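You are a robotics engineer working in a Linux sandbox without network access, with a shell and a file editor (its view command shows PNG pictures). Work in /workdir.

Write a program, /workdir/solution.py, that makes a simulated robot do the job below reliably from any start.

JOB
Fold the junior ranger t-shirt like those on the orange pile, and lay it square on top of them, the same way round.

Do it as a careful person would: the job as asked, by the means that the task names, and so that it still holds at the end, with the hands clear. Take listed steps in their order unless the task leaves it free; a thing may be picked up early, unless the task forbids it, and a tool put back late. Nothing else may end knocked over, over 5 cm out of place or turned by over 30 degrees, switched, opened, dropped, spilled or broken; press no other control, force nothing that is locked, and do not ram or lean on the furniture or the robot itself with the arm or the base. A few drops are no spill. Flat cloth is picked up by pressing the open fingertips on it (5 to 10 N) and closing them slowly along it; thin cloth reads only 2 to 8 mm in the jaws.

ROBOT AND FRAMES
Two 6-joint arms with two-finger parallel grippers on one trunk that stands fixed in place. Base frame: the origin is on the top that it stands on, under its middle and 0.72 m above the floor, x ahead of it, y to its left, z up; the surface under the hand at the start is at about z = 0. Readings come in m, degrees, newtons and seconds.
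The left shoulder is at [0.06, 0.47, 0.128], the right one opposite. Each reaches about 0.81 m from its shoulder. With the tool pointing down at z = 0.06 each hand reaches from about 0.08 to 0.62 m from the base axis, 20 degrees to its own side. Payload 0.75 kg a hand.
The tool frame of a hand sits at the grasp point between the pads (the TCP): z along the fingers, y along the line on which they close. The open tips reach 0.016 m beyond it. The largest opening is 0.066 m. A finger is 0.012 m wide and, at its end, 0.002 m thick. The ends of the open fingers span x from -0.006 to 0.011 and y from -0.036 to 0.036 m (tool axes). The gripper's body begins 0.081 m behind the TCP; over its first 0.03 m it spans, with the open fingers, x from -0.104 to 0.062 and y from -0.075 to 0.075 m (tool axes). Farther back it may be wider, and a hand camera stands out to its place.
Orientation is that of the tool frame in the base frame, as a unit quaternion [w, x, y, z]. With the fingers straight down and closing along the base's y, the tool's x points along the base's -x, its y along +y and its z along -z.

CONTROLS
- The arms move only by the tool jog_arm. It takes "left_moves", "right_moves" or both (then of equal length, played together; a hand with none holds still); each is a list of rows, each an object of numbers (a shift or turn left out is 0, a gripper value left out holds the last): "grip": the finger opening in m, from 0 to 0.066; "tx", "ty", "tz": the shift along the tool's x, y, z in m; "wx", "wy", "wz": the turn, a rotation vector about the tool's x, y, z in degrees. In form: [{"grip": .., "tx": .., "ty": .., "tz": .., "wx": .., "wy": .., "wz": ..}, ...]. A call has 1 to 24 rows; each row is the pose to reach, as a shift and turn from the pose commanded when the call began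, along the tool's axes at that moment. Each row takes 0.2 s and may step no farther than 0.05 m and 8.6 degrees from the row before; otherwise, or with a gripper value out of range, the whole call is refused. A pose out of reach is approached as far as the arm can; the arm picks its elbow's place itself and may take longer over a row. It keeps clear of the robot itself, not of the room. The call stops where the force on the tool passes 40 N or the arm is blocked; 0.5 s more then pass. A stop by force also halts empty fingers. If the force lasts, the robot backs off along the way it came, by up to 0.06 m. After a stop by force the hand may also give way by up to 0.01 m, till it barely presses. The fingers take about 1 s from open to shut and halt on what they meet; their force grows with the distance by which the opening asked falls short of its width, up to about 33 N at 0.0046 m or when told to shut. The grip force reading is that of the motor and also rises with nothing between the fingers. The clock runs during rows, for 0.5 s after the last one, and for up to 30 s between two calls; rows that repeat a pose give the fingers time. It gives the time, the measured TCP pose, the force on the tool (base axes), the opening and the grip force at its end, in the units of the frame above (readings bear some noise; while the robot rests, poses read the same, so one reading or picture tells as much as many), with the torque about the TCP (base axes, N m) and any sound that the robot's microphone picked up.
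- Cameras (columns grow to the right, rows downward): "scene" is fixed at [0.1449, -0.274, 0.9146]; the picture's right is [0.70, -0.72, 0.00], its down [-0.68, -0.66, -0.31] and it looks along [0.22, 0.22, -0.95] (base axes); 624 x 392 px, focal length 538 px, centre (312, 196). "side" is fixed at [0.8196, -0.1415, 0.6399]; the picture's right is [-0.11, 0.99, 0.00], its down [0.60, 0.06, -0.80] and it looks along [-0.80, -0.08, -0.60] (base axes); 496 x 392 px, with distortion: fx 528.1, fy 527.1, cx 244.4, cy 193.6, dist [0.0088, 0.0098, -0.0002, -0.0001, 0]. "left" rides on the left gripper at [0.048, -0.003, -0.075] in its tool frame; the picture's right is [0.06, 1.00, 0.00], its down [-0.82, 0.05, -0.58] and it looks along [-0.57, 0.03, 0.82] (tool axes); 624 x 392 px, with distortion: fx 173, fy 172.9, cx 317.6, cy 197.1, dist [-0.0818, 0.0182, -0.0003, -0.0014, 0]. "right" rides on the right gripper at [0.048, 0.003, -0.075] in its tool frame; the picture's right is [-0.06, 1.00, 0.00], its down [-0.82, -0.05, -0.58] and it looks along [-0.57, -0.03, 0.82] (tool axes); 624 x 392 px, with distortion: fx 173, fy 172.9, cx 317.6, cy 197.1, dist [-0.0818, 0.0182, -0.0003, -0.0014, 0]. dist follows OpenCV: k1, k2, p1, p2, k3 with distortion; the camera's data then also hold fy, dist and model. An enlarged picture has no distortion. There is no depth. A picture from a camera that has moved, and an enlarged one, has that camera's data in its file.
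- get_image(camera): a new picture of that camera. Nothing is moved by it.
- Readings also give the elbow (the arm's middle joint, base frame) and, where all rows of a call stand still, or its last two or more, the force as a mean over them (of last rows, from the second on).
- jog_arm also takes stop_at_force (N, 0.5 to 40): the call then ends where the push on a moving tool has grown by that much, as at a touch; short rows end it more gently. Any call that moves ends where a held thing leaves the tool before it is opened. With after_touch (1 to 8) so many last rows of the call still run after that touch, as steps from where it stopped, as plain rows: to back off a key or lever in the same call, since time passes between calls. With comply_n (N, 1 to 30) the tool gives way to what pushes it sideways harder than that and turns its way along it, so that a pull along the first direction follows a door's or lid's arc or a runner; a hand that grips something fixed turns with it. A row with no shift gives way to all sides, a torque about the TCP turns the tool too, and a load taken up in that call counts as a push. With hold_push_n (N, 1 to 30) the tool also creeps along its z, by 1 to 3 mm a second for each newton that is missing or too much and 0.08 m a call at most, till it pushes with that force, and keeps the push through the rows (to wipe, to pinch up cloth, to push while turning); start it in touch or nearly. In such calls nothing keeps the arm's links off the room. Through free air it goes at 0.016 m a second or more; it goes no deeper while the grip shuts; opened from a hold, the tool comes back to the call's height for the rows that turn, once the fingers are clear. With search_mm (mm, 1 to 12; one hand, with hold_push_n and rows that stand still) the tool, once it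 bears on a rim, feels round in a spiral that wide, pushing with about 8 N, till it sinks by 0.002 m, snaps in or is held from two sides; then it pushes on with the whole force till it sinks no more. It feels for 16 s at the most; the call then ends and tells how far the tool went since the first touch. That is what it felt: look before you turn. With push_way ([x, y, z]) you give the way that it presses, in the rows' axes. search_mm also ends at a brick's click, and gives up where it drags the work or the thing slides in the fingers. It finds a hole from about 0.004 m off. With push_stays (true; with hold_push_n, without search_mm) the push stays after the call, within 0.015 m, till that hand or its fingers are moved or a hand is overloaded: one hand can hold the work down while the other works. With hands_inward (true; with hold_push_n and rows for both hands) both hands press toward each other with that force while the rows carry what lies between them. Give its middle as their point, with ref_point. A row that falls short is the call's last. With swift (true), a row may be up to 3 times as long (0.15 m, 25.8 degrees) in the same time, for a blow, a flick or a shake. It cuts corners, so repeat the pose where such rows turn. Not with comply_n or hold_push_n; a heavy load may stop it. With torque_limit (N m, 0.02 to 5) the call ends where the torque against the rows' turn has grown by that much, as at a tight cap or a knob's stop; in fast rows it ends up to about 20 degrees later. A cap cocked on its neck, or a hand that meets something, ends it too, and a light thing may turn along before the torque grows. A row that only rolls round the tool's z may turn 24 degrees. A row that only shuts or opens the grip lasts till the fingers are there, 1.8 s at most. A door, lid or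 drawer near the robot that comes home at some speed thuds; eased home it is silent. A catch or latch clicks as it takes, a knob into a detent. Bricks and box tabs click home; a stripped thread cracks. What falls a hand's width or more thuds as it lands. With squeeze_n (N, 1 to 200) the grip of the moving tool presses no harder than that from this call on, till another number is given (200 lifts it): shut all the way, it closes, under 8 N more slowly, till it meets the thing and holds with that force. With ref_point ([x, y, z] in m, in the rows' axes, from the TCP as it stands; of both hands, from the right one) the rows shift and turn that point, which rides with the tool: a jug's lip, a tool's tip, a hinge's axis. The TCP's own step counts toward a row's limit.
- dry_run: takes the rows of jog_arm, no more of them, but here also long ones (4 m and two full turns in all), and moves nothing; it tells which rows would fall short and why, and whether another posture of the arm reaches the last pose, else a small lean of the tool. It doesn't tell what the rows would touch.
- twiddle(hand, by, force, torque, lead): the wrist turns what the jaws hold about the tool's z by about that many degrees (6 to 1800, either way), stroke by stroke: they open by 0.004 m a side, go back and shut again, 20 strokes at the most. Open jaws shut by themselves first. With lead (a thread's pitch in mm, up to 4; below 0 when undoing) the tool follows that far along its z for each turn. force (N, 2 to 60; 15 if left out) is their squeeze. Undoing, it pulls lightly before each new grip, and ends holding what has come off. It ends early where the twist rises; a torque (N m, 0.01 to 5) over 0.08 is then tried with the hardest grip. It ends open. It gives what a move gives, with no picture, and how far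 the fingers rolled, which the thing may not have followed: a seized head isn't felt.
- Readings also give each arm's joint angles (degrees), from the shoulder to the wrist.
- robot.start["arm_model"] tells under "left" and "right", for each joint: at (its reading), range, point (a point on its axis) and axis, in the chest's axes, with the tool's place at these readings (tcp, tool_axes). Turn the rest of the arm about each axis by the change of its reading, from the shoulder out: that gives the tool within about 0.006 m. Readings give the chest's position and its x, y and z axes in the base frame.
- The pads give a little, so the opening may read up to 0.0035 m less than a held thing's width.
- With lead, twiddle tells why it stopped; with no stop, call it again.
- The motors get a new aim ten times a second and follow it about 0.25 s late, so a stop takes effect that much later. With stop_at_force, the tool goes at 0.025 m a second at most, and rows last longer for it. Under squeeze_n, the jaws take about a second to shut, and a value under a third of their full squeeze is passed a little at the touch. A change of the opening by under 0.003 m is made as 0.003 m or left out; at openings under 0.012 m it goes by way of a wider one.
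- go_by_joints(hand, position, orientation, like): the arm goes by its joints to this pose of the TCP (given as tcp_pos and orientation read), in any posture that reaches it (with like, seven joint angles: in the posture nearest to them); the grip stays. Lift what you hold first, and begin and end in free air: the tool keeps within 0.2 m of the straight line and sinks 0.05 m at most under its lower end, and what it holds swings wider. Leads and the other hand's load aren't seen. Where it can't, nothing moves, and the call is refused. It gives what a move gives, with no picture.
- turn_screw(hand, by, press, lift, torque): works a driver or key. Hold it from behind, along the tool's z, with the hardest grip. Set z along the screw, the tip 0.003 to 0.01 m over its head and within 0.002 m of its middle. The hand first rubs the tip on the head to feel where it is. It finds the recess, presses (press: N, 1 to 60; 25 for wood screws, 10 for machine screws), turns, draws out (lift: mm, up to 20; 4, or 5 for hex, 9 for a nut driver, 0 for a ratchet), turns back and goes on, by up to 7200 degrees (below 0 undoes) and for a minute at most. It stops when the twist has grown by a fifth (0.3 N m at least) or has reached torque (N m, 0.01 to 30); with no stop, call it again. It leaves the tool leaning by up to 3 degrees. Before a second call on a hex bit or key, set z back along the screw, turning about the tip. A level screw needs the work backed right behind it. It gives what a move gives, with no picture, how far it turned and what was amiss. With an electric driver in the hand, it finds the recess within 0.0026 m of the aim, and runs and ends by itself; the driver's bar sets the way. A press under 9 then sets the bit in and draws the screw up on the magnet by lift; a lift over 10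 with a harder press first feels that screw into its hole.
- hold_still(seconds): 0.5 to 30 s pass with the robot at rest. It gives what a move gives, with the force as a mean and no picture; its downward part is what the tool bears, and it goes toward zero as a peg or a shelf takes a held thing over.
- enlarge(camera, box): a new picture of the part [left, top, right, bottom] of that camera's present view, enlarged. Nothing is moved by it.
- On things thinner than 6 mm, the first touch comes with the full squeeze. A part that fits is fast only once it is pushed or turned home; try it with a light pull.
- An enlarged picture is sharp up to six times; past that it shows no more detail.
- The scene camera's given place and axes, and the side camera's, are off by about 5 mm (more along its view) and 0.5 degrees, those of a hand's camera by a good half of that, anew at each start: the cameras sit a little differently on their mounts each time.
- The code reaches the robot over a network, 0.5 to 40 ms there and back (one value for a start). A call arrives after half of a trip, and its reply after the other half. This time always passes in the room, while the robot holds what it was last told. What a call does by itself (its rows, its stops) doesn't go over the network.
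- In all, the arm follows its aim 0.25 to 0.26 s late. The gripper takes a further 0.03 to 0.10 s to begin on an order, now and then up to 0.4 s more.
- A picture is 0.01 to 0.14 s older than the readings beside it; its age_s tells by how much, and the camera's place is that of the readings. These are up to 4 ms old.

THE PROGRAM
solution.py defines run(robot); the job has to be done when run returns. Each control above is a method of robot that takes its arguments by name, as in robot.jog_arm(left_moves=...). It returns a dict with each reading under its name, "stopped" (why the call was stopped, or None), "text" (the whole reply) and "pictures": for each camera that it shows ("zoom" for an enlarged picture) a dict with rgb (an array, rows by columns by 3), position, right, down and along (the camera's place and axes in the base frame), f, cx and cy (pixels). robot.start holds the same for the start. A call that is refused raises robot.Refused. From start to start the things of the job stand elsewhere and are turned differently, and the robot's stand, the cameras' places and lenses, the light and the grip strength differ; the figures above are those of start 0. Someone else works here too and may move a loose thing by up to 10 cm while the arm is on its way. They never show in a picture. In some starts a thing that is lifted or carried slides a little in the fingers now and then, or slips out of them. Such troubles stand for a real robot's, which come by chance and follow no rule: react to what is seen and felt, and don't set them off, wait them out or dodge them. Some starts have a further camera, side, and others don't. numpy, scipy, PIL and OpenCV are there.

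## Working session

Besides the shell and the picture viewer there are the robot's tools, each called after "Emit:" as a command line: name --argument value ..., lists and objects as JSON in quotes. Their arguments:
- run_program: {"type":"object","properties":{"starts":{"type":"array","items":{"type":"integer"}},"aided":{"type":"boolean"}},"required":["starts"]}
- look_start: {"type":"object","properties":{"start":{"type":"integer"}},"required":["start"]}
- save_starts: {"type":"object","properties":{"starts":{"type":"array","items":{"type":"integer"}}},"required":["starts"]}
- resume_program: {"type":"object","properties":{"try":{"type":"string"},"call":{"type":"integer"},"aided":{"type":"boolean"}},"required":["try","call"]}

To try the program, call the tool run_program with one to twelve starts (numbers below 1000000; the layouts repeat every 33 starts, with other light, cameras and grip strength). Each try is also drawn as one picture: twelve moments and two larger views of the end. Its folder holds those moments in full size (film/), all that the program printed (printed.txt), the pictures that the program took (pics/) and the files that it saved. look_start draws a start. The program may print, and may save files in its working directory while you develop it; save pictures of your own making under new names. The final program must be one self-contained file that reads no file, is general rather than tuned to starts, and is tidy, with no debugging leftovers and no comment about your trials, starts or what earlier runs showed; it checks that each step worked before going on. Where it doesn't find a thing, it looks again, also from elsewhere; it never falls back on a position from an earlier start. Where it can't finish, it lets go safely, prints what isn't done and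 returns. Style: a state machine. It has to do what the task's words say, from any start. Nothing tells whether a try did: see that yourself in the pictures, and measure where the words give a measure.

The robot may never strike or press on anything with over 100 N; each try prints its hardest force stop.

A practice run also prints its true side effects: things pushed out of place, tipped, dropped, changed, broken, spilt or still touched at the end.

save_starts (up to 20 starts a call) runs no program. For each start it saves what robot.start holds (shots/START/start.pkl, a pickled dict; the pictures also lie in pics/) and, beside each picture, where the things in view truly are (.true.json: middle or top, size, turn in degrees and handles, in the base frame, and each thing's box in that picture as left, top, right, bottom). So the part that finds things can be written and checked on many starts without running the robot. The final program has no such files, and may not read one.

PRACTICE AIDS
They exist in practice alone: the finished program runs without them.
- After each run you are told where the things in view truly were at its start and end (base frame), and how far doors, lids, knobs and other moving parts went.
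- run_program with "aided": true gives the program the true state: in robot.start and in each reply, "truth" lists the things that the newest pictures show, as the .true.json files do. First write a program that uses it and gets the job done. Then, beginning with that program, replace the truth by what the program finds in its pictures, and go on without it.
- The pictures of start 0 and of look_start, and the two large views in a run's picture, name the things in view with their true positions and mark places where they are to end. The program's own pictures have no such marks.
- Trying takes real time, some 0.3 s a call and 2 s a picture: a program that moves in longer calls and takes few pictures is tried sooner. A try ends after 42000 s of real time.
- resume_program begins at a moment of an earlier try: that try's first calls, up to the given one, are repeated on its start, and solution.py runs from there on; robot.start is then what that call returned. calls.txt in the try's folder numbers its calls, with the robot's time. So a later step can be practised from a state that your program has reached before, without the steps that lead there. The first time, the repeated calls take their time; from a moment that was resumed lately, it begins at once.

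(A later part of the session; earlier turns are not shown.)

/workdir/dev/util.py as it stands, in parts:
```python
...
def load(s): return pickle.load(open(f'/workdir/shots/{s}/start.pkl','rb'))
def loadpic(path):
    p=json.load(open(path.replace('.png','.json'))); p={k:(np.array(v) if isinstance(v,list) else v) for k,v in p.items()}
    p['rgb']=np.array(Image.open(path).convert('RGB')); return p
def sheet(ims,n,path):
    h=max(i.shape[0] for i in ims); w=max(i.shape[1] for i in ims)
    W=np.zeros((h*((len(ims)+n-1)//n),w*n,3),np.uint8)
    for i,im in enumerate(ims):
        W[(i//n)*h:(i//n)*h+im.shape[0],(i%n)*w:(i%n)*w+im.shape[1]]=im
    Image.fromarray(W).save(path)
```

View /tmp/a.png

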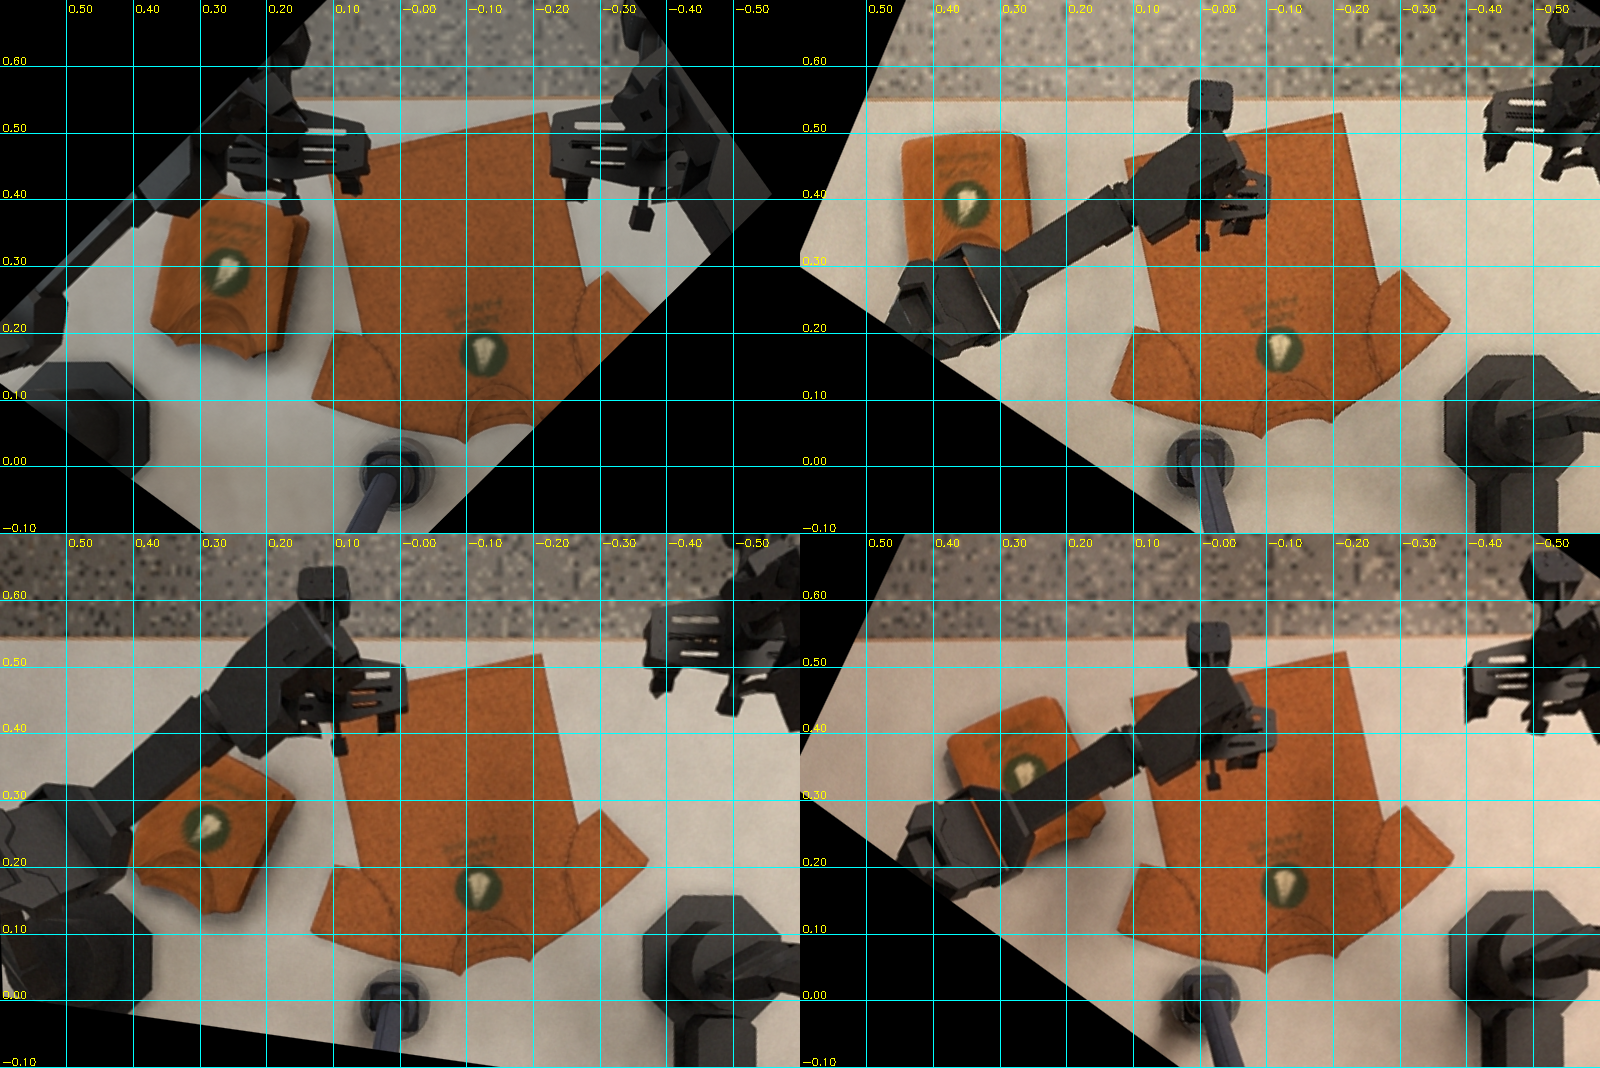

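View /tmp/scene1.png

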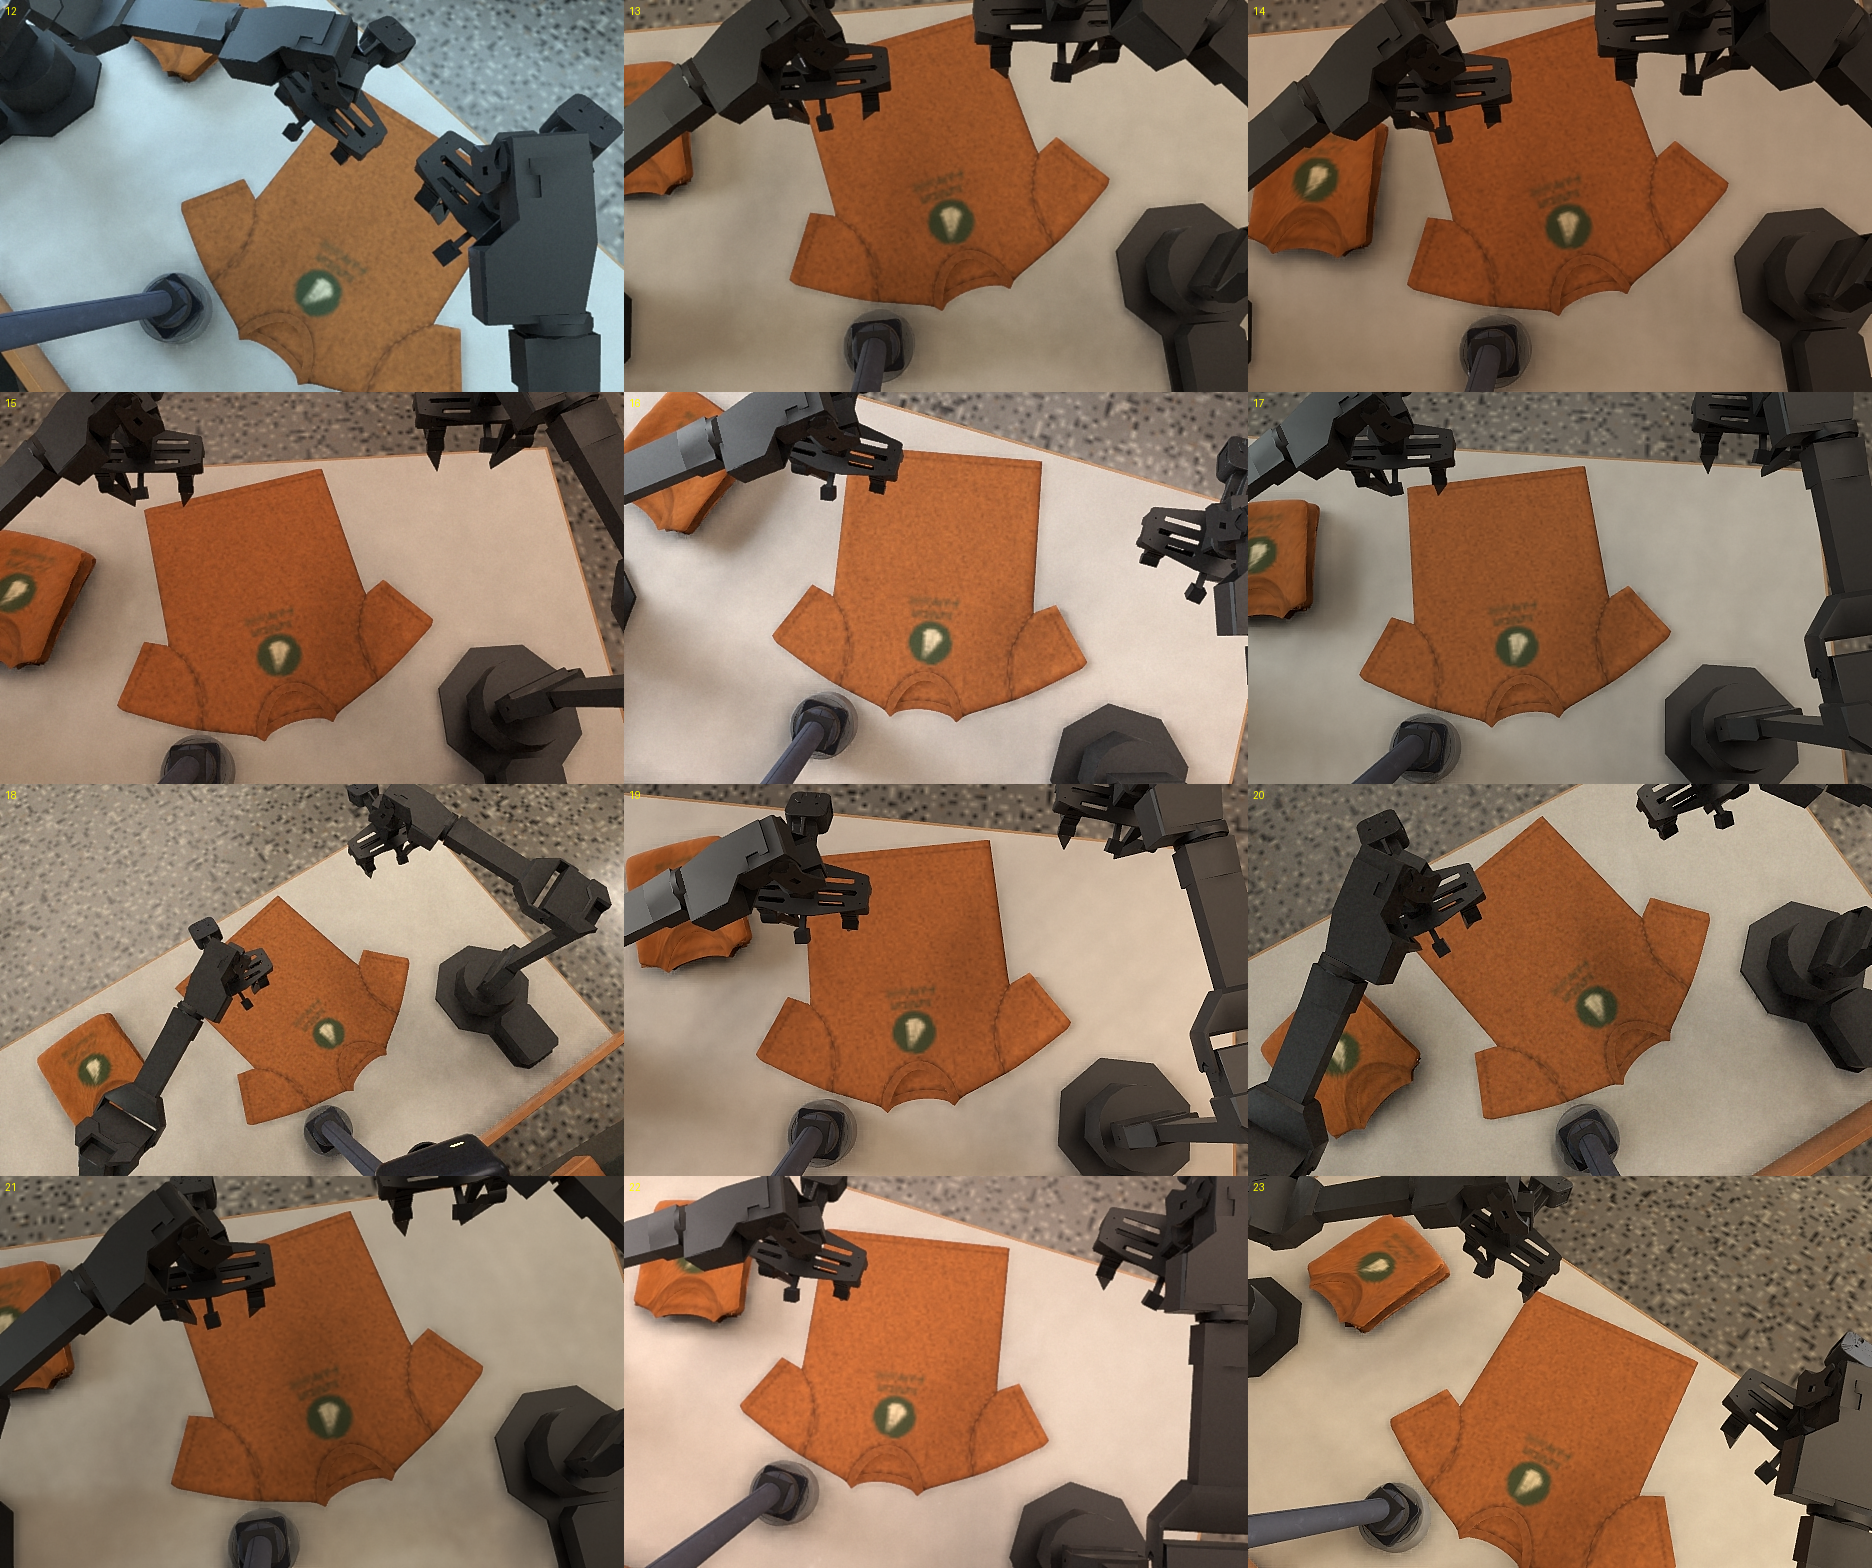

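```bash
cd /workdir; cat > dev/lib0.py <<'E'
import time
import numpy as np, cv2
from scipy.spatial.transform import Rotation as Rot, Slerp
HANDS=('left','right')
DOWN=np.diag([-1.,1.,-1.])
def rz(d): return Rot.from_euler('z',d,degrees=True).as_matrix()
def ori(yaw=0.,lean=0.,toward=0.):
    """fingers down, turned by yaw, fingertips then swung by lean toward the heading"""
    a=np.radians(toward)
    return Rot.from_rotvec(np.radians(lean)*np.array([np.sin(a),-np.cos(a),0])).as_matrix()@rz(yaw)@DOWN
def qmat(q): return Rot.from_quat([q[1],q[2],q[3],q[0]]).as_matrix()
class Arms:
    def __init__(s,robot):
        s.r=robot; s.last=robot.start; s.t0=time.time()
        s.p={h:np.array(s.last[h+'_tcp_pos'],float) for h in HANDS}
        s.R={h:qmat(s.last[h+'_orientation']) for h in HANDS}
    def pos(s,h): return np.array(s.last[h+'_tcp_pos'],float)
    def rot(s,h): return qmat(s.last[h+'_orientation'])
    def log(s,tag=''):
        o=f'[{time.time()-s.t0:6.0f}s clk {s.last["clock"]:.1f}] {tag} stop={s.last.get("stopped")}'
        for h in HANDS:
            e=Rot.from_matrix(s.rot(h)@s.R[h].T).as_rotvec(degrees=True)
            o+=f'\n    {h[0]} {s.pos(h)} err {np.round((s.pos(h)-s.p[h])*1000,1)} rot {np.round(e,1)} F {s.last[h+"_force"]} w {s.last[h+"_width"]} ff {s.last[h+"_finger_force"]}'
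        print(o)
    def rows(s,h,poses):
        out=[]
        for p,R,g in poses:
            t=s.R[h].T@(np.asarray(p)-s.p[h]); w=Rot.from_matrix(s.R[h].T@R).as_rotvec(degrees=True)
            d=dict(zip(('tx','ty','tz','wx','wy','wz'),map(float,(*t,*w))))
            if g is not None: d['grip']=float(g)
            out.append(d)
        return out
    def play(s,tracks,**kw):
        n=len(next(iter(tracks.values())))
        for i in range(0,n,24):
            s.last=s.r.jog_arm(**{h+'_moves':s.rows(h,t[i:i+24]) for h,t in tracks.items()},**kw)
            for h,t in tracks.items():
                s.p[h],s.R[h]=np.array(t[i:i+24][-1][0],float),t[i:i+24][-1][1]
            if s.last['stopped']:
                print('STOPPED',s.last['stopped']); break
        return s.last
    def path(s,ways,step=0.04,turn=8.,**kw):
        """ways: hand -> list of (p,R,grip)"""
        tr={h:[] for h in ways}; cur={h:(s.p[h],s.R[h]) for h in ways}
        for k in range(len(next(iter(ways.values())))):
            n=1; seg={}
            for h in ways:
                p,R,g=ways[h][k]; p=cur[h][0] if p is None else np.array(p,float); R=cur[h][1] if R is None else R
                w=Rot.from_matrix(cur[h][1].T@R).as_rotvec()
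                n=max(n,int(np.ceil(np.linalg.norm(p-cur[h][0])/step)),int(np.ceil(np.degrees(np.linalg.norm(w))/turn)))
                seg[h]=(p,R,g,w)
            for h in ways:
                p,R,g,w=seg[h]
                for i in range(1,n+1):
                    tr[h].append((cur[h][0]+(p-cur[h][0])*i/n,cur[h][1]@Rot.from_rotvec(w*i/n).as_matrix(),g))
                cur[h]=(p,R)
        return s.play(tr,**kw)
    def go(s,left=None,right=None,**kw):
        return s.path({h:[w] for h,w in (('left',left),('right',right)) if w is not None},**kw)
    def pic(s,c): return s.r.get_image(camera=c)['pictures'][c]
E
cat > dev/e1.py <<'E'
def run(robot):
    a=Arms(robot); a.log('start')
    r=a.go(left=((0.30,0.50,0.25),ori(0),0.066),right=((0.30,-0.50,0.25),ori(0),0.066)); a.log('away')
    print(r['text']); print(r.keys(), r['pictures'].keys())
    a.pic('scene'); a.log('pic')
    robot.enlarge(camera='scene',box=[100,380-392+392-380+20,290,170]); a.log('enl')
    robot.enlarge(camera='scene',box=[180,270,380,392]); a.log('enl')
    r=a.go(left=((0.42,0.08,0.06),ori(12),0.05),right=((0.485,-0.19,0.06),ori(12),0.05)); a.log('above')
    a.pic('scene'); a.pic('side')
    r=a.go(left=((0.42,0.07,0.03),ori(12),0.05),right=((0.485,-0.18,0.03),ori(12),0.05)); a.log('above')
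    st={h:[(a.p[h],a.R[h],None)]*8 for h in HANDS}
    r=a.play(st,hold_push_n=7); a.log('push'); print(r['text'])
    st={h:[(a.p[h],a.R[h],g) for g in np.linspace(0.045,0,10)] for h in HANDS}
    r=a.play(st,hold_push_n=7); a.log('close'); print(r['text'])
    a.pic('left'); a.pic('right'); a.pic('side')
    r=a.go(left=(a.p['left']+[-0.02,0,0.12],None,0),right=(a.p['right']+[-0.02,0,0.12],None,0),step=0.02); a.log('lift')
    a.pic('left'); a.pic('right'); a.pic('side'); a.pic('scene')
E
cat dev/lib0.py dev/e1.py > solution.py
```

```text
(no output)
```

Emit:
run_program --starts '[3]' --aided true

```text
start 3: the program ran to its end; ended at 18 s after 18 calls; force stops 0; side effects: ranger tee is still touched; picture: runs/004_start3/film.png
truly, at the start (base frame, m): orange t-shirt middle [0.264, -0.101, 0.002], its own corners (two of the hem, then the upper outer ends) [[0.525, -0.216, 0.002], [0.456, 0.11, 0.002], [0.099, 0.122, 0.003], [0.204, -0.372, 0.003]], the middle of its top edge [0.066, -0.143, 0.002], 100% lying open; folded orange t-shirt middle [0.28, 0.242, 0.031], turned 78.0 degrees; folded orange t-shirt middle [0.282, 0.241, 0.01], turned 75.0 degrees
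truly, at the end (base frame, m): orange t-shirt middle [0.267, -0.079, 0.015], its own corners (two of the hem, then the upper outer ends) [[0.529, -0.137, 0.007], [0.428, 0.088, 0.087], [0.101, 0.125, 0.001], [0.24, -0.351, 0.003]], the middle of its top edge [0.078, -0.139, 0.002], 94% lying open; folded orange t-shirt middle [0.28, 0.242, 0.031], turned 78.0 degrees; folded orange t-shirt middle [0.282, 0.241, 0.01], turned 75.0 degrees
[-1.2 -0.5 -0.1] F [3.4, -4.2, 12.6] w 0.0501 ff 1.2
    r [ 0.4885 -0.1787  0.0183] err [  3.5   1.3 -11.7] rot [ 0.7 -0.7 -0.4] F [1.9, 1.8, 13.0] w 0.0501 ff 0.3
clock: 8.8
left_tcp_pos: [0.4228, 0.0671, 0.0181]
left_orientation: [0.003, -0.104, 0.994, -0.011]
left_force: [3.4, -4.2, 12.6]
left_mean force: [-1.42, 1.9, 4.77]
left_moment: [0.45, 0.34, 0.03]
left_width: 0.0501
left_finger_force: 1.2
left_joint angles: [47.8, 43.8, 0.0, 62.7, 0.5, 72.3, 59.6]
left_elbow: [0.2279, 0.2842, 0.3029]
right_tcp_pos: [0.4885, -0.1787, 0.0183]
right_orientation: [0.007, -0.101, 0.995, 0.005]
right_force: [1.9, 1.8, 13.0]
right_mean force: [2.16, 1.17, 7.11]
right_moment: [-0.36, 0.32, -0.1]
right_width: 0.0501
right_finger_force: 0.3
right_joint angles: [34.1, 38.8, 0.0, 71.9, 0.1, 68.3, 22.5]
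right_elbow: [0.2543, -0.3379, 0.3238]
left joints allow a turn about the tool's z of: [230.0, -110.0]
right joints allow a turn about the tool's z of: [150.0, -190.0]
chest position: [-0.0001, -0.0, 0.1282]
chest axes: [[1.0, 0.0, 0.0003], [0.0, 1.0, 0.0], [-0.0003, 0.0, 1.0]]
[    74s clk 15.7] close stop=None
    l [0.4235 0.0654 0.018 ] err [  3.5  -4.6 -12. ] rot [-1.7 -0.7 -0.1] F [6.6, -6.7, 11.9] w 0.0031 ff 32.8
    r [ 0.4904 -0.1789  0.0169] err [  5.4   1.1 -13.1] rot [ 0.6 -1.2 -0.2] F [-1.6, -2.0, 9.4] w 0.0 ff 26.0
clock: 15.7
left_tcp_pos: [0.4235, 0.0654, 0.018]
left_orientation: [0.005, -0.104, 0.994, -0.015]
left_force: [6.6, -6.7, 11.9]
left_mean force: [1.95, -2.03, 10.01]
left_moment: [0.16, 0.17, 0.0]
left_width: 0.0031
left_finger_force: 32.8
left_joint angles: [47.9, 43.8, 0.0, 62.9, 0.6, 71.6, 59.7]
left_elbow: [0.2279, 0.2842, 0.3029]
right_tcp_pos: [0.4904, -0.1789, 0.0169]
right_orientation: [0.011, -0.103, 0.995, 0.004]
right_force: [-1.6, -2.0, 9.4]
right_mean force: [0.28, -0.61, 9.74]
right_moment: [0.09, -0.12, -0.03]
right_width: 0.0
right_finger_force: 26.0
right_joint angles: [34.1, 39.0, 0.0, 71.9, -0.2, 67.8, 22.3]
right_elbow: [0.2551, -0.338, 0.3242]
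left joints allow a turn about the tool's z of: [230.0, -110.0]
right joints allow a turn about the tool's z of: [150.0, -190.0]
chest position: [-0.0001, -0.0, 0.1282]
chest axes: [[1.0, 0.0, 0.0003], [0.0, 1.0, 0.0], [-0.0003, 0.0, 1.0]]
[    97s clk 17.7] lift stop=None
    l [0.3978 0.0709 0.1135] err [ -2.2   0.9 -36.5] rot [0.7 1.2 0.1] F [2.8, -3.0, -5.3] w 0.0031 ff 33.3
    r [ 0.4639 -0.1825  0.1116] err [ -1.1  -2.5 -38.4] rot [-1.2  1.5 -0.1] F [1.4, -0.1, -5.7] w 0.0 ff 25.6
```

```bash
cd /workdir; ls runs/004_start3 runs/004_start3/*/; head -60 runs/004_start3/printed.txt; cat runs/004_start3/calls.txt | cut -c1-200
```

```text
runs/004_start3:
calls.txt
film
film.png
pics
printed.txt
solution.py

runs/004_start3/film/:
00_0s.png
01_0s.png
02_3s.png
03_3s.png
04_6s.png
05_6s.png
06_16s.png
07_16s.png
08_18s.png
09_18s.png
10_18s.png
11_18s.png

runs/004_start3/pics/:
000_left.json
000_left.png
000_right.json
000_right.png
000_scene.json
000_scene.png
000_side.json
000_side.png
002_scene.json
002_scene.png
003_zoom.json
003_zoom.png
004_zoom.json
004_zoom.png
006_scene.json
006_scene.png
007_side.json
007_side.png
012_left.json
012_left.png
013_right.json
013_right.png
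014_side.json
014_side.png
016_left.json
016_left.png
017_right.json
017_right.png
018_side.json
018_side.png
019_scene.json
019_scene.png
[     0s clk 0.0] start stop=None
    l [0.35   0.0441 0.2046] err [0. 0. 0.] rot [0. 0. 0.] F [-0.9, 0.0, -0.7] w 0.0661 ff 0.0
    r [ 0.3118 -0.2789  0.3012] err [0. 0. 0.] rot [0. 0. 0.] F [0.4, -0.4, 0.7] w 0.0661 ff 0.1
[     2s clk 3.0] away stop=None
    l [0.2994 0.5015 0.2469] err [-0.6  1.5 -3.1] rot [-0.9  0.2  0.1] F [6.7, 0.8, 2.3] w 0.0661 ff 0.1
    r [ 0.3012 -0.4986  0.2493] err [ 1.2  1.4 -0.7] rot [ 0.3  0.5 -0.1] F [7.4, -0.2, 5.0] w 0.0661 ff 0.0
clock: 3.0
left_tcp_pos: [0.2994, 0.5015, 0.2469]
left_orientation: [-0.002, -0.001, 1.0, -0.008]
left_force: [6.7, 0.8, 2.3]
left_moment: [0.14, -0.21, 0.05]
left_width: 0.0661
left_finger_force: 0.1
left_joint angles: [-8.2, -21.9, 0.0, 108.5, 0.9, 93.8, -8.1]
left_elbow: [0.004, 0.4621, 0.4289]
right_tcp_pos: [0.3012, -0.4986, 0.2493]
right_orientation: [-0.004, 0.001, 1.0, 0.003]
right_force: [7.4, -0.2, 5.0]
right_moment: [-0.02, 0.26, 0.02]
right_width: 0.0661
right_finger_force: 0.0
right_joint angles: [-7.0, -21.4, 0.0, 107.6, 0.3, 94.4, -7.0]
right_elbow: [0.006, -0.4631, 0.4292]
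left joints allow a turn about the tool's z of: [160.0, -180.0]
right joints allow a turn about the tool's z of: [180.0, -160.0]
chest position: [-0.0001, -0.0, 0.1282]
chest axes: [[1.0, 0.0, 0.0], [0.0, 1.0, 0.0], [0.0, 0.0, 1.0]]
dict_keys(['stopped', 'text', 'clock', 'left_tcp_pos', 'left_orientation', 'left_force', 'left_moment', 'left_width', 'left_finger_force', 'left_joint angles', 'left_elbow', 'right_tcp_pos', 'right_orientation', 'right_force', 'right_moment', 'right_width', 'right_finger_force', 'right_joint angles', 'right_elbow', "left joints allow a turn about the tool's z of", "right joints allow a turn about the tool's z of", 'chest position', 'chest axes', 'truth', 'pictures']) dict_keys([])
[     2s clk 3.0] pic stop=None
    l [0.2994 0.5015 0.2469] err [-0.6  1.5 -3.1] rot [-0.9  0.2  0.1] F [6.7, 0.8, 2.3] w 0.0661 ff 0.1
    r [ 0.3012 -0.4986  0.2493] err [ 1.2  1.4 -0.7] rot [ 0.3  0.5 -0.1] F [7.4, -0.2, 5.0] w 0.0661 ff 0.0
[     3s clk 3.0] enl stop=None
    l [0.2994 0.5015 0.2469] err [-0.6  1.5 -3.1] rot [-0.9  0.2  0.1] F [6.7, 0.8, 2.3] w 0.0661 ff 0.1
    r [ 0.3012 -0.4986  0.2493] err [ 1.2  1.4 -0.7] rot [ 0.3  0.5 -0.1] F [7.4, -0.2, 5.0] w 0.0661 ff 0.0
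[     3s clk 3.0] enl stop=None
    l [0.2994 0.5015 0.2469] err [-0.6  1.5 -3.1] rot [-0.9  0.2  0.1] F [6.7, 0.8, 2.3] w 0.0661 ff 0.1
    r [ 0.3012 -0.4986  0.2493] err [ 1.2  1.4 -0.7] rot [ 0.3  0.5 -0.1] F [7.4, -0.2, 5.0] w 0.0661 ff 0.0
[     4s clk 5.9] above stop=None
    l [0.4159 0.0821 0.063 ] err [-4.1  2.1  3. ] rot [-0.5  0.2 -0.3] F [-8.9, 9.0, -0.7] w 0.0501 ff 0.1
    r [ 0.4822 -0.1868  0.0595] err [-2.8  3.2 -0.5] rot [ 0.1  0.1 -0.1] F [-11.2, -6.7, -1.5] w 0.0501 ff 0.1
[     6s clk 6.7] above stop=None
    l [0.419  0.0716 0.0326] err [-1.   1.6  2.6] rot [-0.2  0.4 -0.1] F [-9.0, 9.3, 0.5] w 0.0501 ff 0.1
    r [ 0.4868 -0.1799  0.0339] err [1.8 0.1 3.9] rot [ 0.4 -0.2 -0.1] F [1.1, -0.2, 3.4] w 0.0501 ff 0.0
[    16s clk 8.8] push stop=None
    l [0.4228 0.0671 0.0181] err [  2.8  -2.9 -11.9] rot [-1.2 -0.5 -0.1] F [3.4, -4.2, 12.6] w 0.0501 ff 1.2
    r [ 0.4885 -0.1787  0.0183] err [  3.5   1.3 -11.7] rot [ 0.7 -0.7 -0.4] F [1.9, 1.8, 13.0] w 0.0501 ff 0.3
clock: 8.8
left_tcp_pos: [0.4228, 0.0671, 0.0181]
left_orientation: [0.003, -0.104, 0.994, -0.011]
left_force: [3.4, -4.2, 12.6]
left_mean force: [-1.42, 1.9, 4.77]
left_moment: [0.45, 0.34, 0.03]
left_width: 0.0501
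left_finger_force: 1.2
left_joint angles: [47.8, 43.8, 0.0, 62.7, 0.5, 72.3, 59.6]
left_elbow: [0.2279, 0.2842, 0.3029]
right_tcp_pos: [0.4885, -0.1787, 0.0183]
right_orientation: [0.007, -0.101, 0.995, 0.005]
right_force: [1.9, 1.8, 13.0]
right_mean force: [2.16, 1.17, 7.11]
1 3.0 s jog_arm
2 3.0 s get_image
3 3.0 s enlarge
4 3.0 s enlarge
5 5.9 s jog_arm
6 5.9 s get_image
7 5.9 s get_image
8 6.7 s jog_arm
9 8.8 s jog_arm
10 15.7 s jog_arm
11 15.7 s get_image
12 15.7 s get_image
13 15.7 s get_image
14 17.7 s jog_arm
15 17.7 s get_image
16 17.7 s get_image
17 17.7 s get_image
18 17.7 s get_image
```

View /workdir/runs/004_start3/film.png

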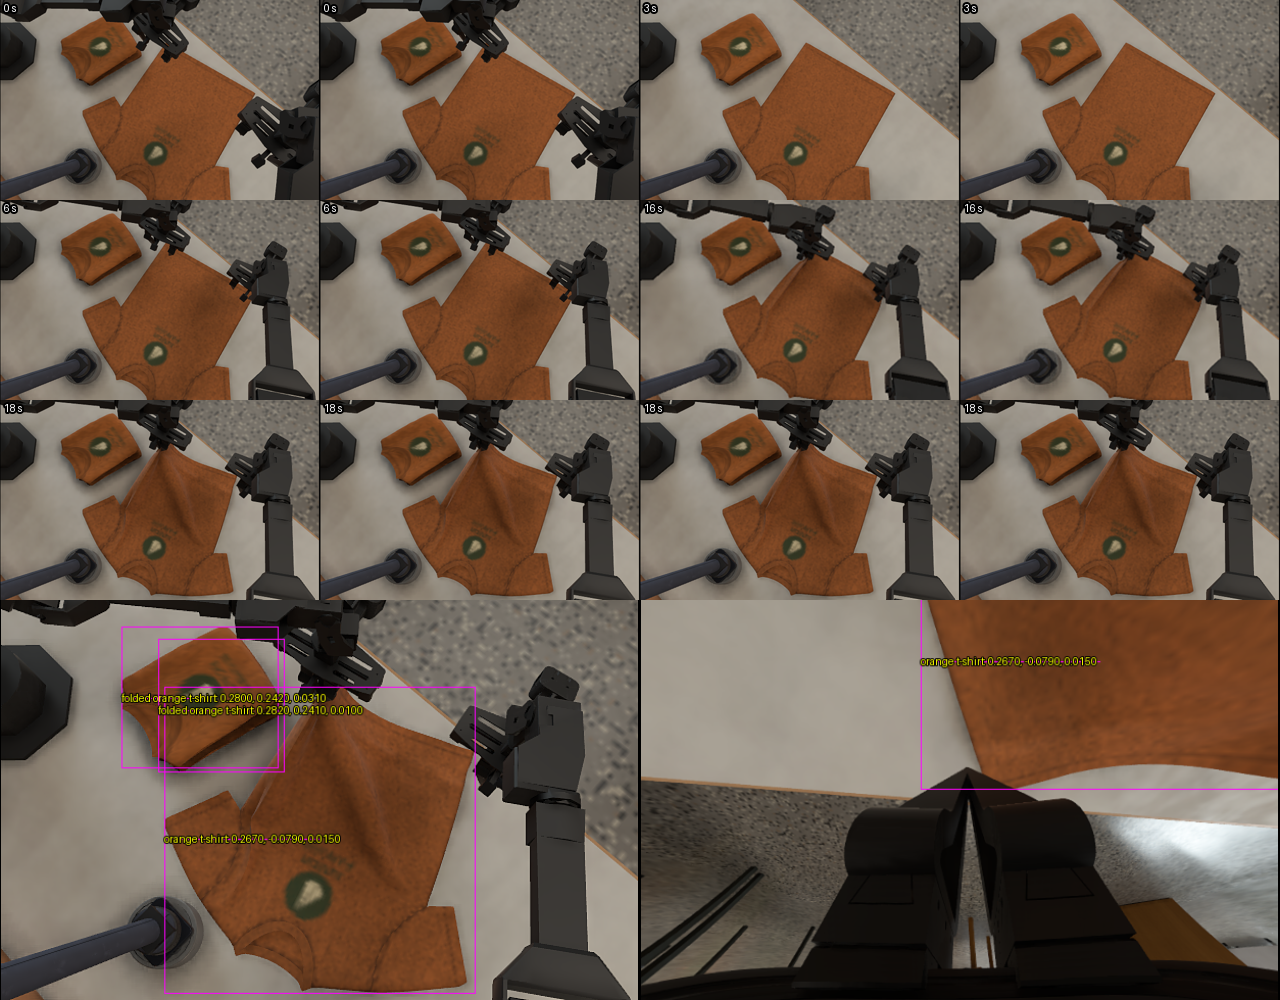

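```bash
cd /workdir; python3 -c "
import sys; sys.path.insert(0,'dev')
from util import *
d='runs/004_start3/pics/'
sheet([loadpic(d+n+'.png')['rgb'] for n in ('003_zoom','004_zoom','012_left','013_right','016_left','018_side')],2,'/tmp/a.png')
print(loadpic(d+'003_zoom.png')['rgb'].shape, open(d+'003_zoom.json').read())
"
```

```text
(392, 624, 3) {"position": [0.126, -0.1871, 0.8481], "right": [0.702, -0.7122, 0.0], "down": [-0.6843, -0.6745, -0.2773], "along": [0.1975, 0.1946, -0.9608], "f": 1407.3, "cx": 617.8, "cy": 459.9, "age_s": 0.059}
```

View /tmp/a.png

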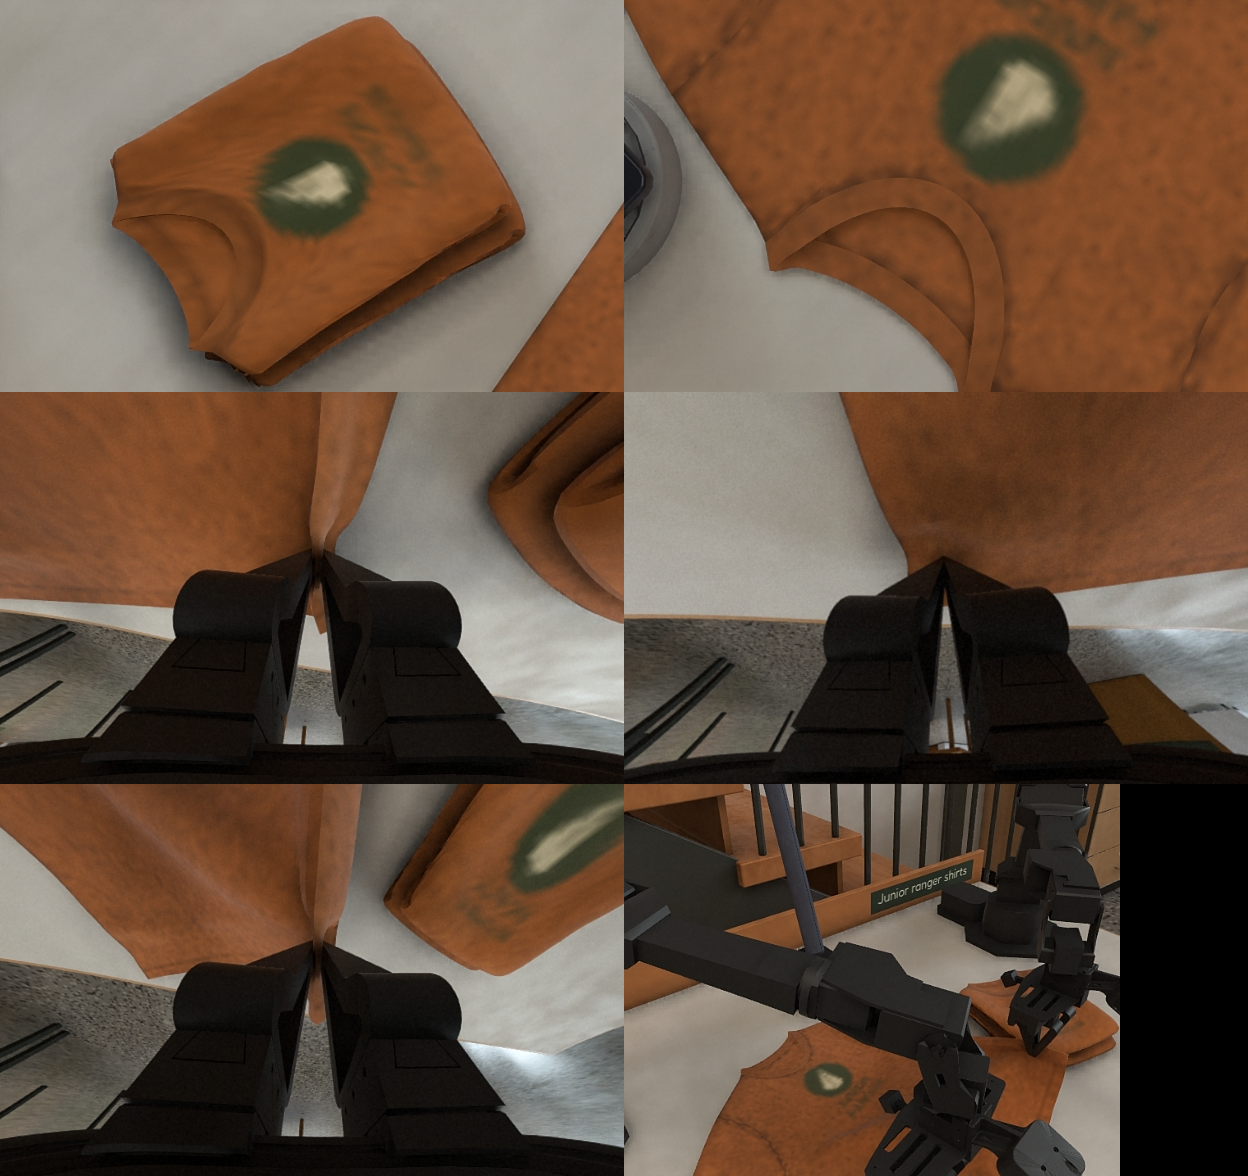

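```bash
cd /workdir; cat > dev/vis0.py <<'E'
import numpy as np, cv2
from scipy import ndimage as ndi
from scipy.optimize import least_squares
from scipy.spatial.transform import Rotation as Rot
RES=0.0015; X0,X1,Y0,Y1=-0.12,0.72,-0.66,0.66
def axes(p): return np.stack([p['right'],p['down'],p['along']],1).astype(float)
def proj(p,P):
    d=(np.asarray(P,float)-np.asarray(p['position']))@axes(p)
    z=np.maximum(d[...,2],1e-6); x=d[...,0]/z; y=d[...,1]/z; r2=x*x+y*y
    bad=(d[...,2]<0.01)|(r2>7)
    if p.get('dist') is not None:
        k1,k2,p1,p2,k3=p['dist']; r2=np.minimum(r2,7)
        s=1+k1*r2+k2*r2**2+k3*r2**3
        x,y=x*s+2*p1*x*y+p2*(r2+2*x*x), y*s+p1*(r2+2*y*y)+2*p2*x*y
    uv=np.stack([p['cx']+p['f']*x-0.5,p['cy']+p.get('fy',p['f'])*y-0.5],-1)
    uv[bad]=-1e4
    return uv
def rays(p,uv):
    K=np.array([[p['f'],0,p['cx']-0.5],[0,p.get('fy',p['f']),p['cy']-0.5],[0,0,1]])
    n=cv2.undistortPointsIter(np.asarray(uv,np.float64).reshape(-1,1,2),K,np.asarray(p.get('dist',np.zeros(5)),float),None,None,(3,30,1e-6)).reshape(-1,2)
    return np.c_[n,np.ones(len(n))]
def hit(pos,dirs,z):
    t=(z-pos[2])/np.minimum(dirs[:,2],-1e-3)
    return pos+dirs*t[:,None]
def redness(rgb):
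    f=cv2.GaussianBlur(rgb.astype(np.float32),(0,0),0.7)
    return (f[...,0]-f[...,2])/(f[...,0]+f[...,2]+30)
def cloth_mask(rgb):
    r=redness(rgb); v=rgb.max(2)
    lit=r[v>50]
    t,_=cv2.threshold(np.clip(lit*255,0,255).astype(np.uint8),0,255,cv2.THRESH_OTSU)
    t=np.clip(t/255,0.24,0.42)
    return r>t
def edge_pixels(rgb,m=None):
    if m is None: m=cloth_mask(rgb)
    m=cv2.morphologyEx(m.astype(np.uint8),cv2.MORPH_OPEN,np.ones((5,5),np.uint8))
    v=cv2.GaussianBlur(rgb,(0,0),0.7).astype(float)
    cb=np.median(v[...,2][m>0])
    table=(m==0)&(v[...,2]>max(1.6*cb,60))
    dark=(m==0)&~table
    dark=cv2.morphologyEx(dark.astype(np.uint8),cv2.MORPH_OPEN,np.ones((3,3),np.uint8))
    bad=cv2.dilate(dark,np.ones((7,7),np.uint8))>0
    bad[:2]=bad[-2:]=True; bad[:,:2]=bad[:,-2:]=True
    cs,_=cv2.findContours(m,cv2.RETR_EXTERNAL,cv2.CHAIN_APPROX_NONE)
    pts=np.concatenate([c[:,0] for c in cs if len(c)>30] or [np.zeros((0,2),int)])
    pts=pts[~bad[pts[:,1],pts[:,0]]]
    g=cv2.GaussianBlur(m.astype(np.float32),(0,0),1.5)
    n=-np.stack([cv2.Sobel(g,-1,1,0),cv2.Sobel(g,-1,0,1)],-1)[pts[:,1],pts[:,0]]
    n/=np.linalg.norm(n,axis=1,keepdims=True)+1e-9
    return pts+0.5*n,n
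def cell(P): return np.stack([(X1-P[...,0])/RES,(Y1-P[...,1])/RES],0)
def sdf(mask): return (ndi.distance_transform_edt(~mask)-ndi.distance_transform_edt(mask)+np.where(mask,0.5,-0.5))*RES
def fit_pose(p,field,z=0.003,tcp=None):
    uv,n=edge_pixels(p['rgb']); r0=rays(p,uv)@axes(p).T; r1=rays(p,uv+n)@axes(p).T
    pos=np.asarray(p['position'],float); tcp=pos if tcp is None else np.asarray(tcp)
    def place(x):
        R=Rot.from_rotvec(x[:3]).as_matrix(); return R,tcp+R@(pos-tcp)+x[3:]
    def res(x,keep):
        R,c=place(x); P=hit(c,r0[keep]@R.T,z); Q=hit(c,r1[keep]@R.T,z)
        return ndi.map_coordinates(field,cell(P),order=1,mode='nearest'),np.linalg.norm(P-Q,axis=1)
    x=np.zeros(6); ok=r0[:,2]/np.linalg.norm(r0,axis=1)<-0.2
    for gate,sc in ((25,8),(12,3),(5,1.2),(3,1)):
        d,g=res(x,slice(None)); s=np.hypot(g,0.0005); keep=ok&(np.abs(d)<gate*s+0.0004*gate)
        if keep.sum()<30: return None
        w=s[keep]
        o=least_squares(lambda x:np.r_[res(x,keep)[0]/w,x[:3]/0.06*2,x[3:]/0.01*2],x,loss='soft_l1',f_scale=sc,x_scale=[.01]*3+[.002]*3); x=o.x
    return x,keep.sum(),np.sqrt(np.mean(o.fun[:-6]**2)),place(x)
E
cat > dev/t1.py <<'E'
import sys; sys.path.insert(0,'dev')
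from util import *; from vis0 import *
np.set_printoptions(suppress=True,precision=1,linewidth=150)
xs=np.arange(X1,X0,-RES); ys=np.arange(Y1,Y0,-RES); X,Y=np.meshgrid(xs,ys,indexing='ij')
def tv(p,img,z=0.003):
    uv=proj(p,np.stack([X,Y,np.full_like(X,z)],-1)).astype(np.float32); return cv2.remap(img,uv[...,0],uv[...,1],cv2.INTER_LINEAR)
p=load(15)['pictures']['scene']
m=tv(p,cloth_mask(p['rgb']).astype(np.float32))>0.5
m=ndi.binary_opening(m,iterations=3); l,n=ndi.label(m); m=ndi.binary_fill_holes(l==l[tuple(cell(np.array([0.3,-0.1])).astype(int))])
c=max(cv2.findContours(m.astype(np.uint8),0,1)[0],key=len)[:,0]
P=np.c_[X1-c[:,1]*RES,Y1-c[:,0]*RES]
ap=cv2.approxPolyDP(P.astype(np.float32),0.003,True)[:,0]; print(np.round(ap*1000))
true=np.array([[0.525,-0.216],[0.456,0.11],[0.099,0.122],[0.204,-0.372]])
src=np.array([ap[np.argmin(np.linalg.norm(ap-t,axis=1))] for t in true]); print((src-true)*1000)
ap=ap+(true-src).mean(0)
np.save('dev/outline.npy',P+(true-src).mean(0))
M=np.zeros(m.shape,np.uint8); cv2.fillPoly(M,[np.round(cell(P+(true-src).mean(0)).T[:,::-1]*16).astype(np.int32)],1,shift=4)
F=sdf(M>0); np.save('dev/field.npy',F)
for s in range(14):
    d=load(s)
    for h in ('left','right'):
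        r=fit_pose(d['pictures'][h],F,tcp=d[h+'_tcp_pos'])
        if r: print(s,h,np.degrees(r[0][:3]),r[0][3:]*1000,r[1],round(r[2],2),d[h+'_joint angles'][0])
E
python3 dev/t1.py
```

```text
[[ 525. -210.]
 [ 476.   22.]
 [ 478.   30.]
 [ 471.   36.]
 [ 474.   40.]
 [ 470.   45.]
 [ 460.  100.]
 [ 454.  106.]
 [ 204.   56.]
 [ 200.   62.]
 [ 208.   93.]
 [ 202.   99.]
 [ 114.  130.]
 [ 100.  122.]
 [  69.   27.]
 [  52.  -72.]
 [  42.  -93.]
 [  56. -106.]
 [  68. -136.]
 [  70. -182.]
 [  64. -196.]
 [  87. -220.]
 [ 128. -285.]
 [ 207. -372.]
 [ 218. -374.]
 [ 290. -304.]
 [ 288. -297.]
 [ 267. -273.]
 [ 273. -267.]
 [ 518. -216.]]
[[-0.   6. ]
 [-1.5 -3.5]
 [ 1.5 -0.5]
 [ 3.  -0. ]]
0 left [ 1.6 -0.4  2.8] [ 2.7 -2.5  0.2] 437 0.4 56.0
0 right [ 1.8 -0.9  2.4] [0.3 1.9 2.2] 369 0.34 11.0
1 left [-1.1  0.2  3.4] [-0.3 -8.7 -0.6] 503 0.51 56.8
1 right [ 1.6 -0.2  0.5] [-2.3  4.5 -1.7] 457 0.5 26.7
2 left [-0.5 -4.8 -0.1] [ -7.9 -10.1   0.1] 566 0.48 63.8
2 right [-1.1  1.1  2.6] [ 1.6 -1.8  4.7] 403 0.33 19.3
3 left [ 0.  -0.5 -1.6] [-3.7 -4.3  7.9] 477 0.51 55.8
3 right [ 4.1 -1.3 -0.3] [-11.9   4.5   5.4] 476 0.43 37.2
4 left [ 0.2 -0.4 -0.2] [-7.4 -7.   2.5] 482 0.56 55.5
4 right [1.3 1.4 1.3] [-3.2 -2.1 -1.4] 416 0.5 20.1
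5 left [-1.5 -2.6  1.9] [-6.6 -7.6 -2.1] 577 0.48 63.7
5 right [-1.7 -0.7  1.6] [ 1.8 -0.7  5.2] 360 0.37 8.9
6 left [ 2.9  1.  -3.4] [ 2.8  9.  -0.4] 528 0.47 63.6
6 right [ 1.3 -0.2 -0.7] [-6.8  3.3  4.4] 477 0.37 49.0
7 left [2.9 2.1 0.3] [-5.2  2.7 11.6] 463 0.55 55.9
7 right [-0.6 -2.1 -0.1] [1.1 2.  0.5] 456 0.35 38.3
8 left [ 1.  -0.8  2.2] [-5.  -8.   5.7] 487 0.55 55.9
8 right [-1.  -1.7  0.5] [-1.8  5.   2.9] 464 0.46 36.7
9 left [ 0.3  0.2 -7.7] [-3.3  0.1 -0.4] 600 0.43 63.8
9 right [3.7 1.9 0.1] [-7.2  0.6  2.4] 477 0.45 36.7
10 left [ 1.4 -2.8 -1.1] [-4.1 -0.3 -4.1] 545 0.51 63.4
10 right [-0.8 -2.7  4.9] [-2.   3.  -2.8] 458 0.45 32.2
11 left [1.2 0.2 3. ] [-4.3 -4.6  3.8] 507 0.53 56.7
11 right [-0.2 -2.7  0.9] [ 1.3  5.8 -2. ] 453 0.35 25.2
12 left [ 1.7 -0.6 -1.2] [-0.3  3.3 -5.5] 553 0.5 64.0
12 right [-3.1 -3.1 -1. ] [-0.1  3.9  1.4] 465 0.39 49.1
13 left [ 0.2  2.1 -0.5] [-0.2  7.3  0.3] 551 0.47 63.5
13 right [ 1.   0.2 -3.1] [-2.8  2.5 -4.5] 484 0.37 49.1
```

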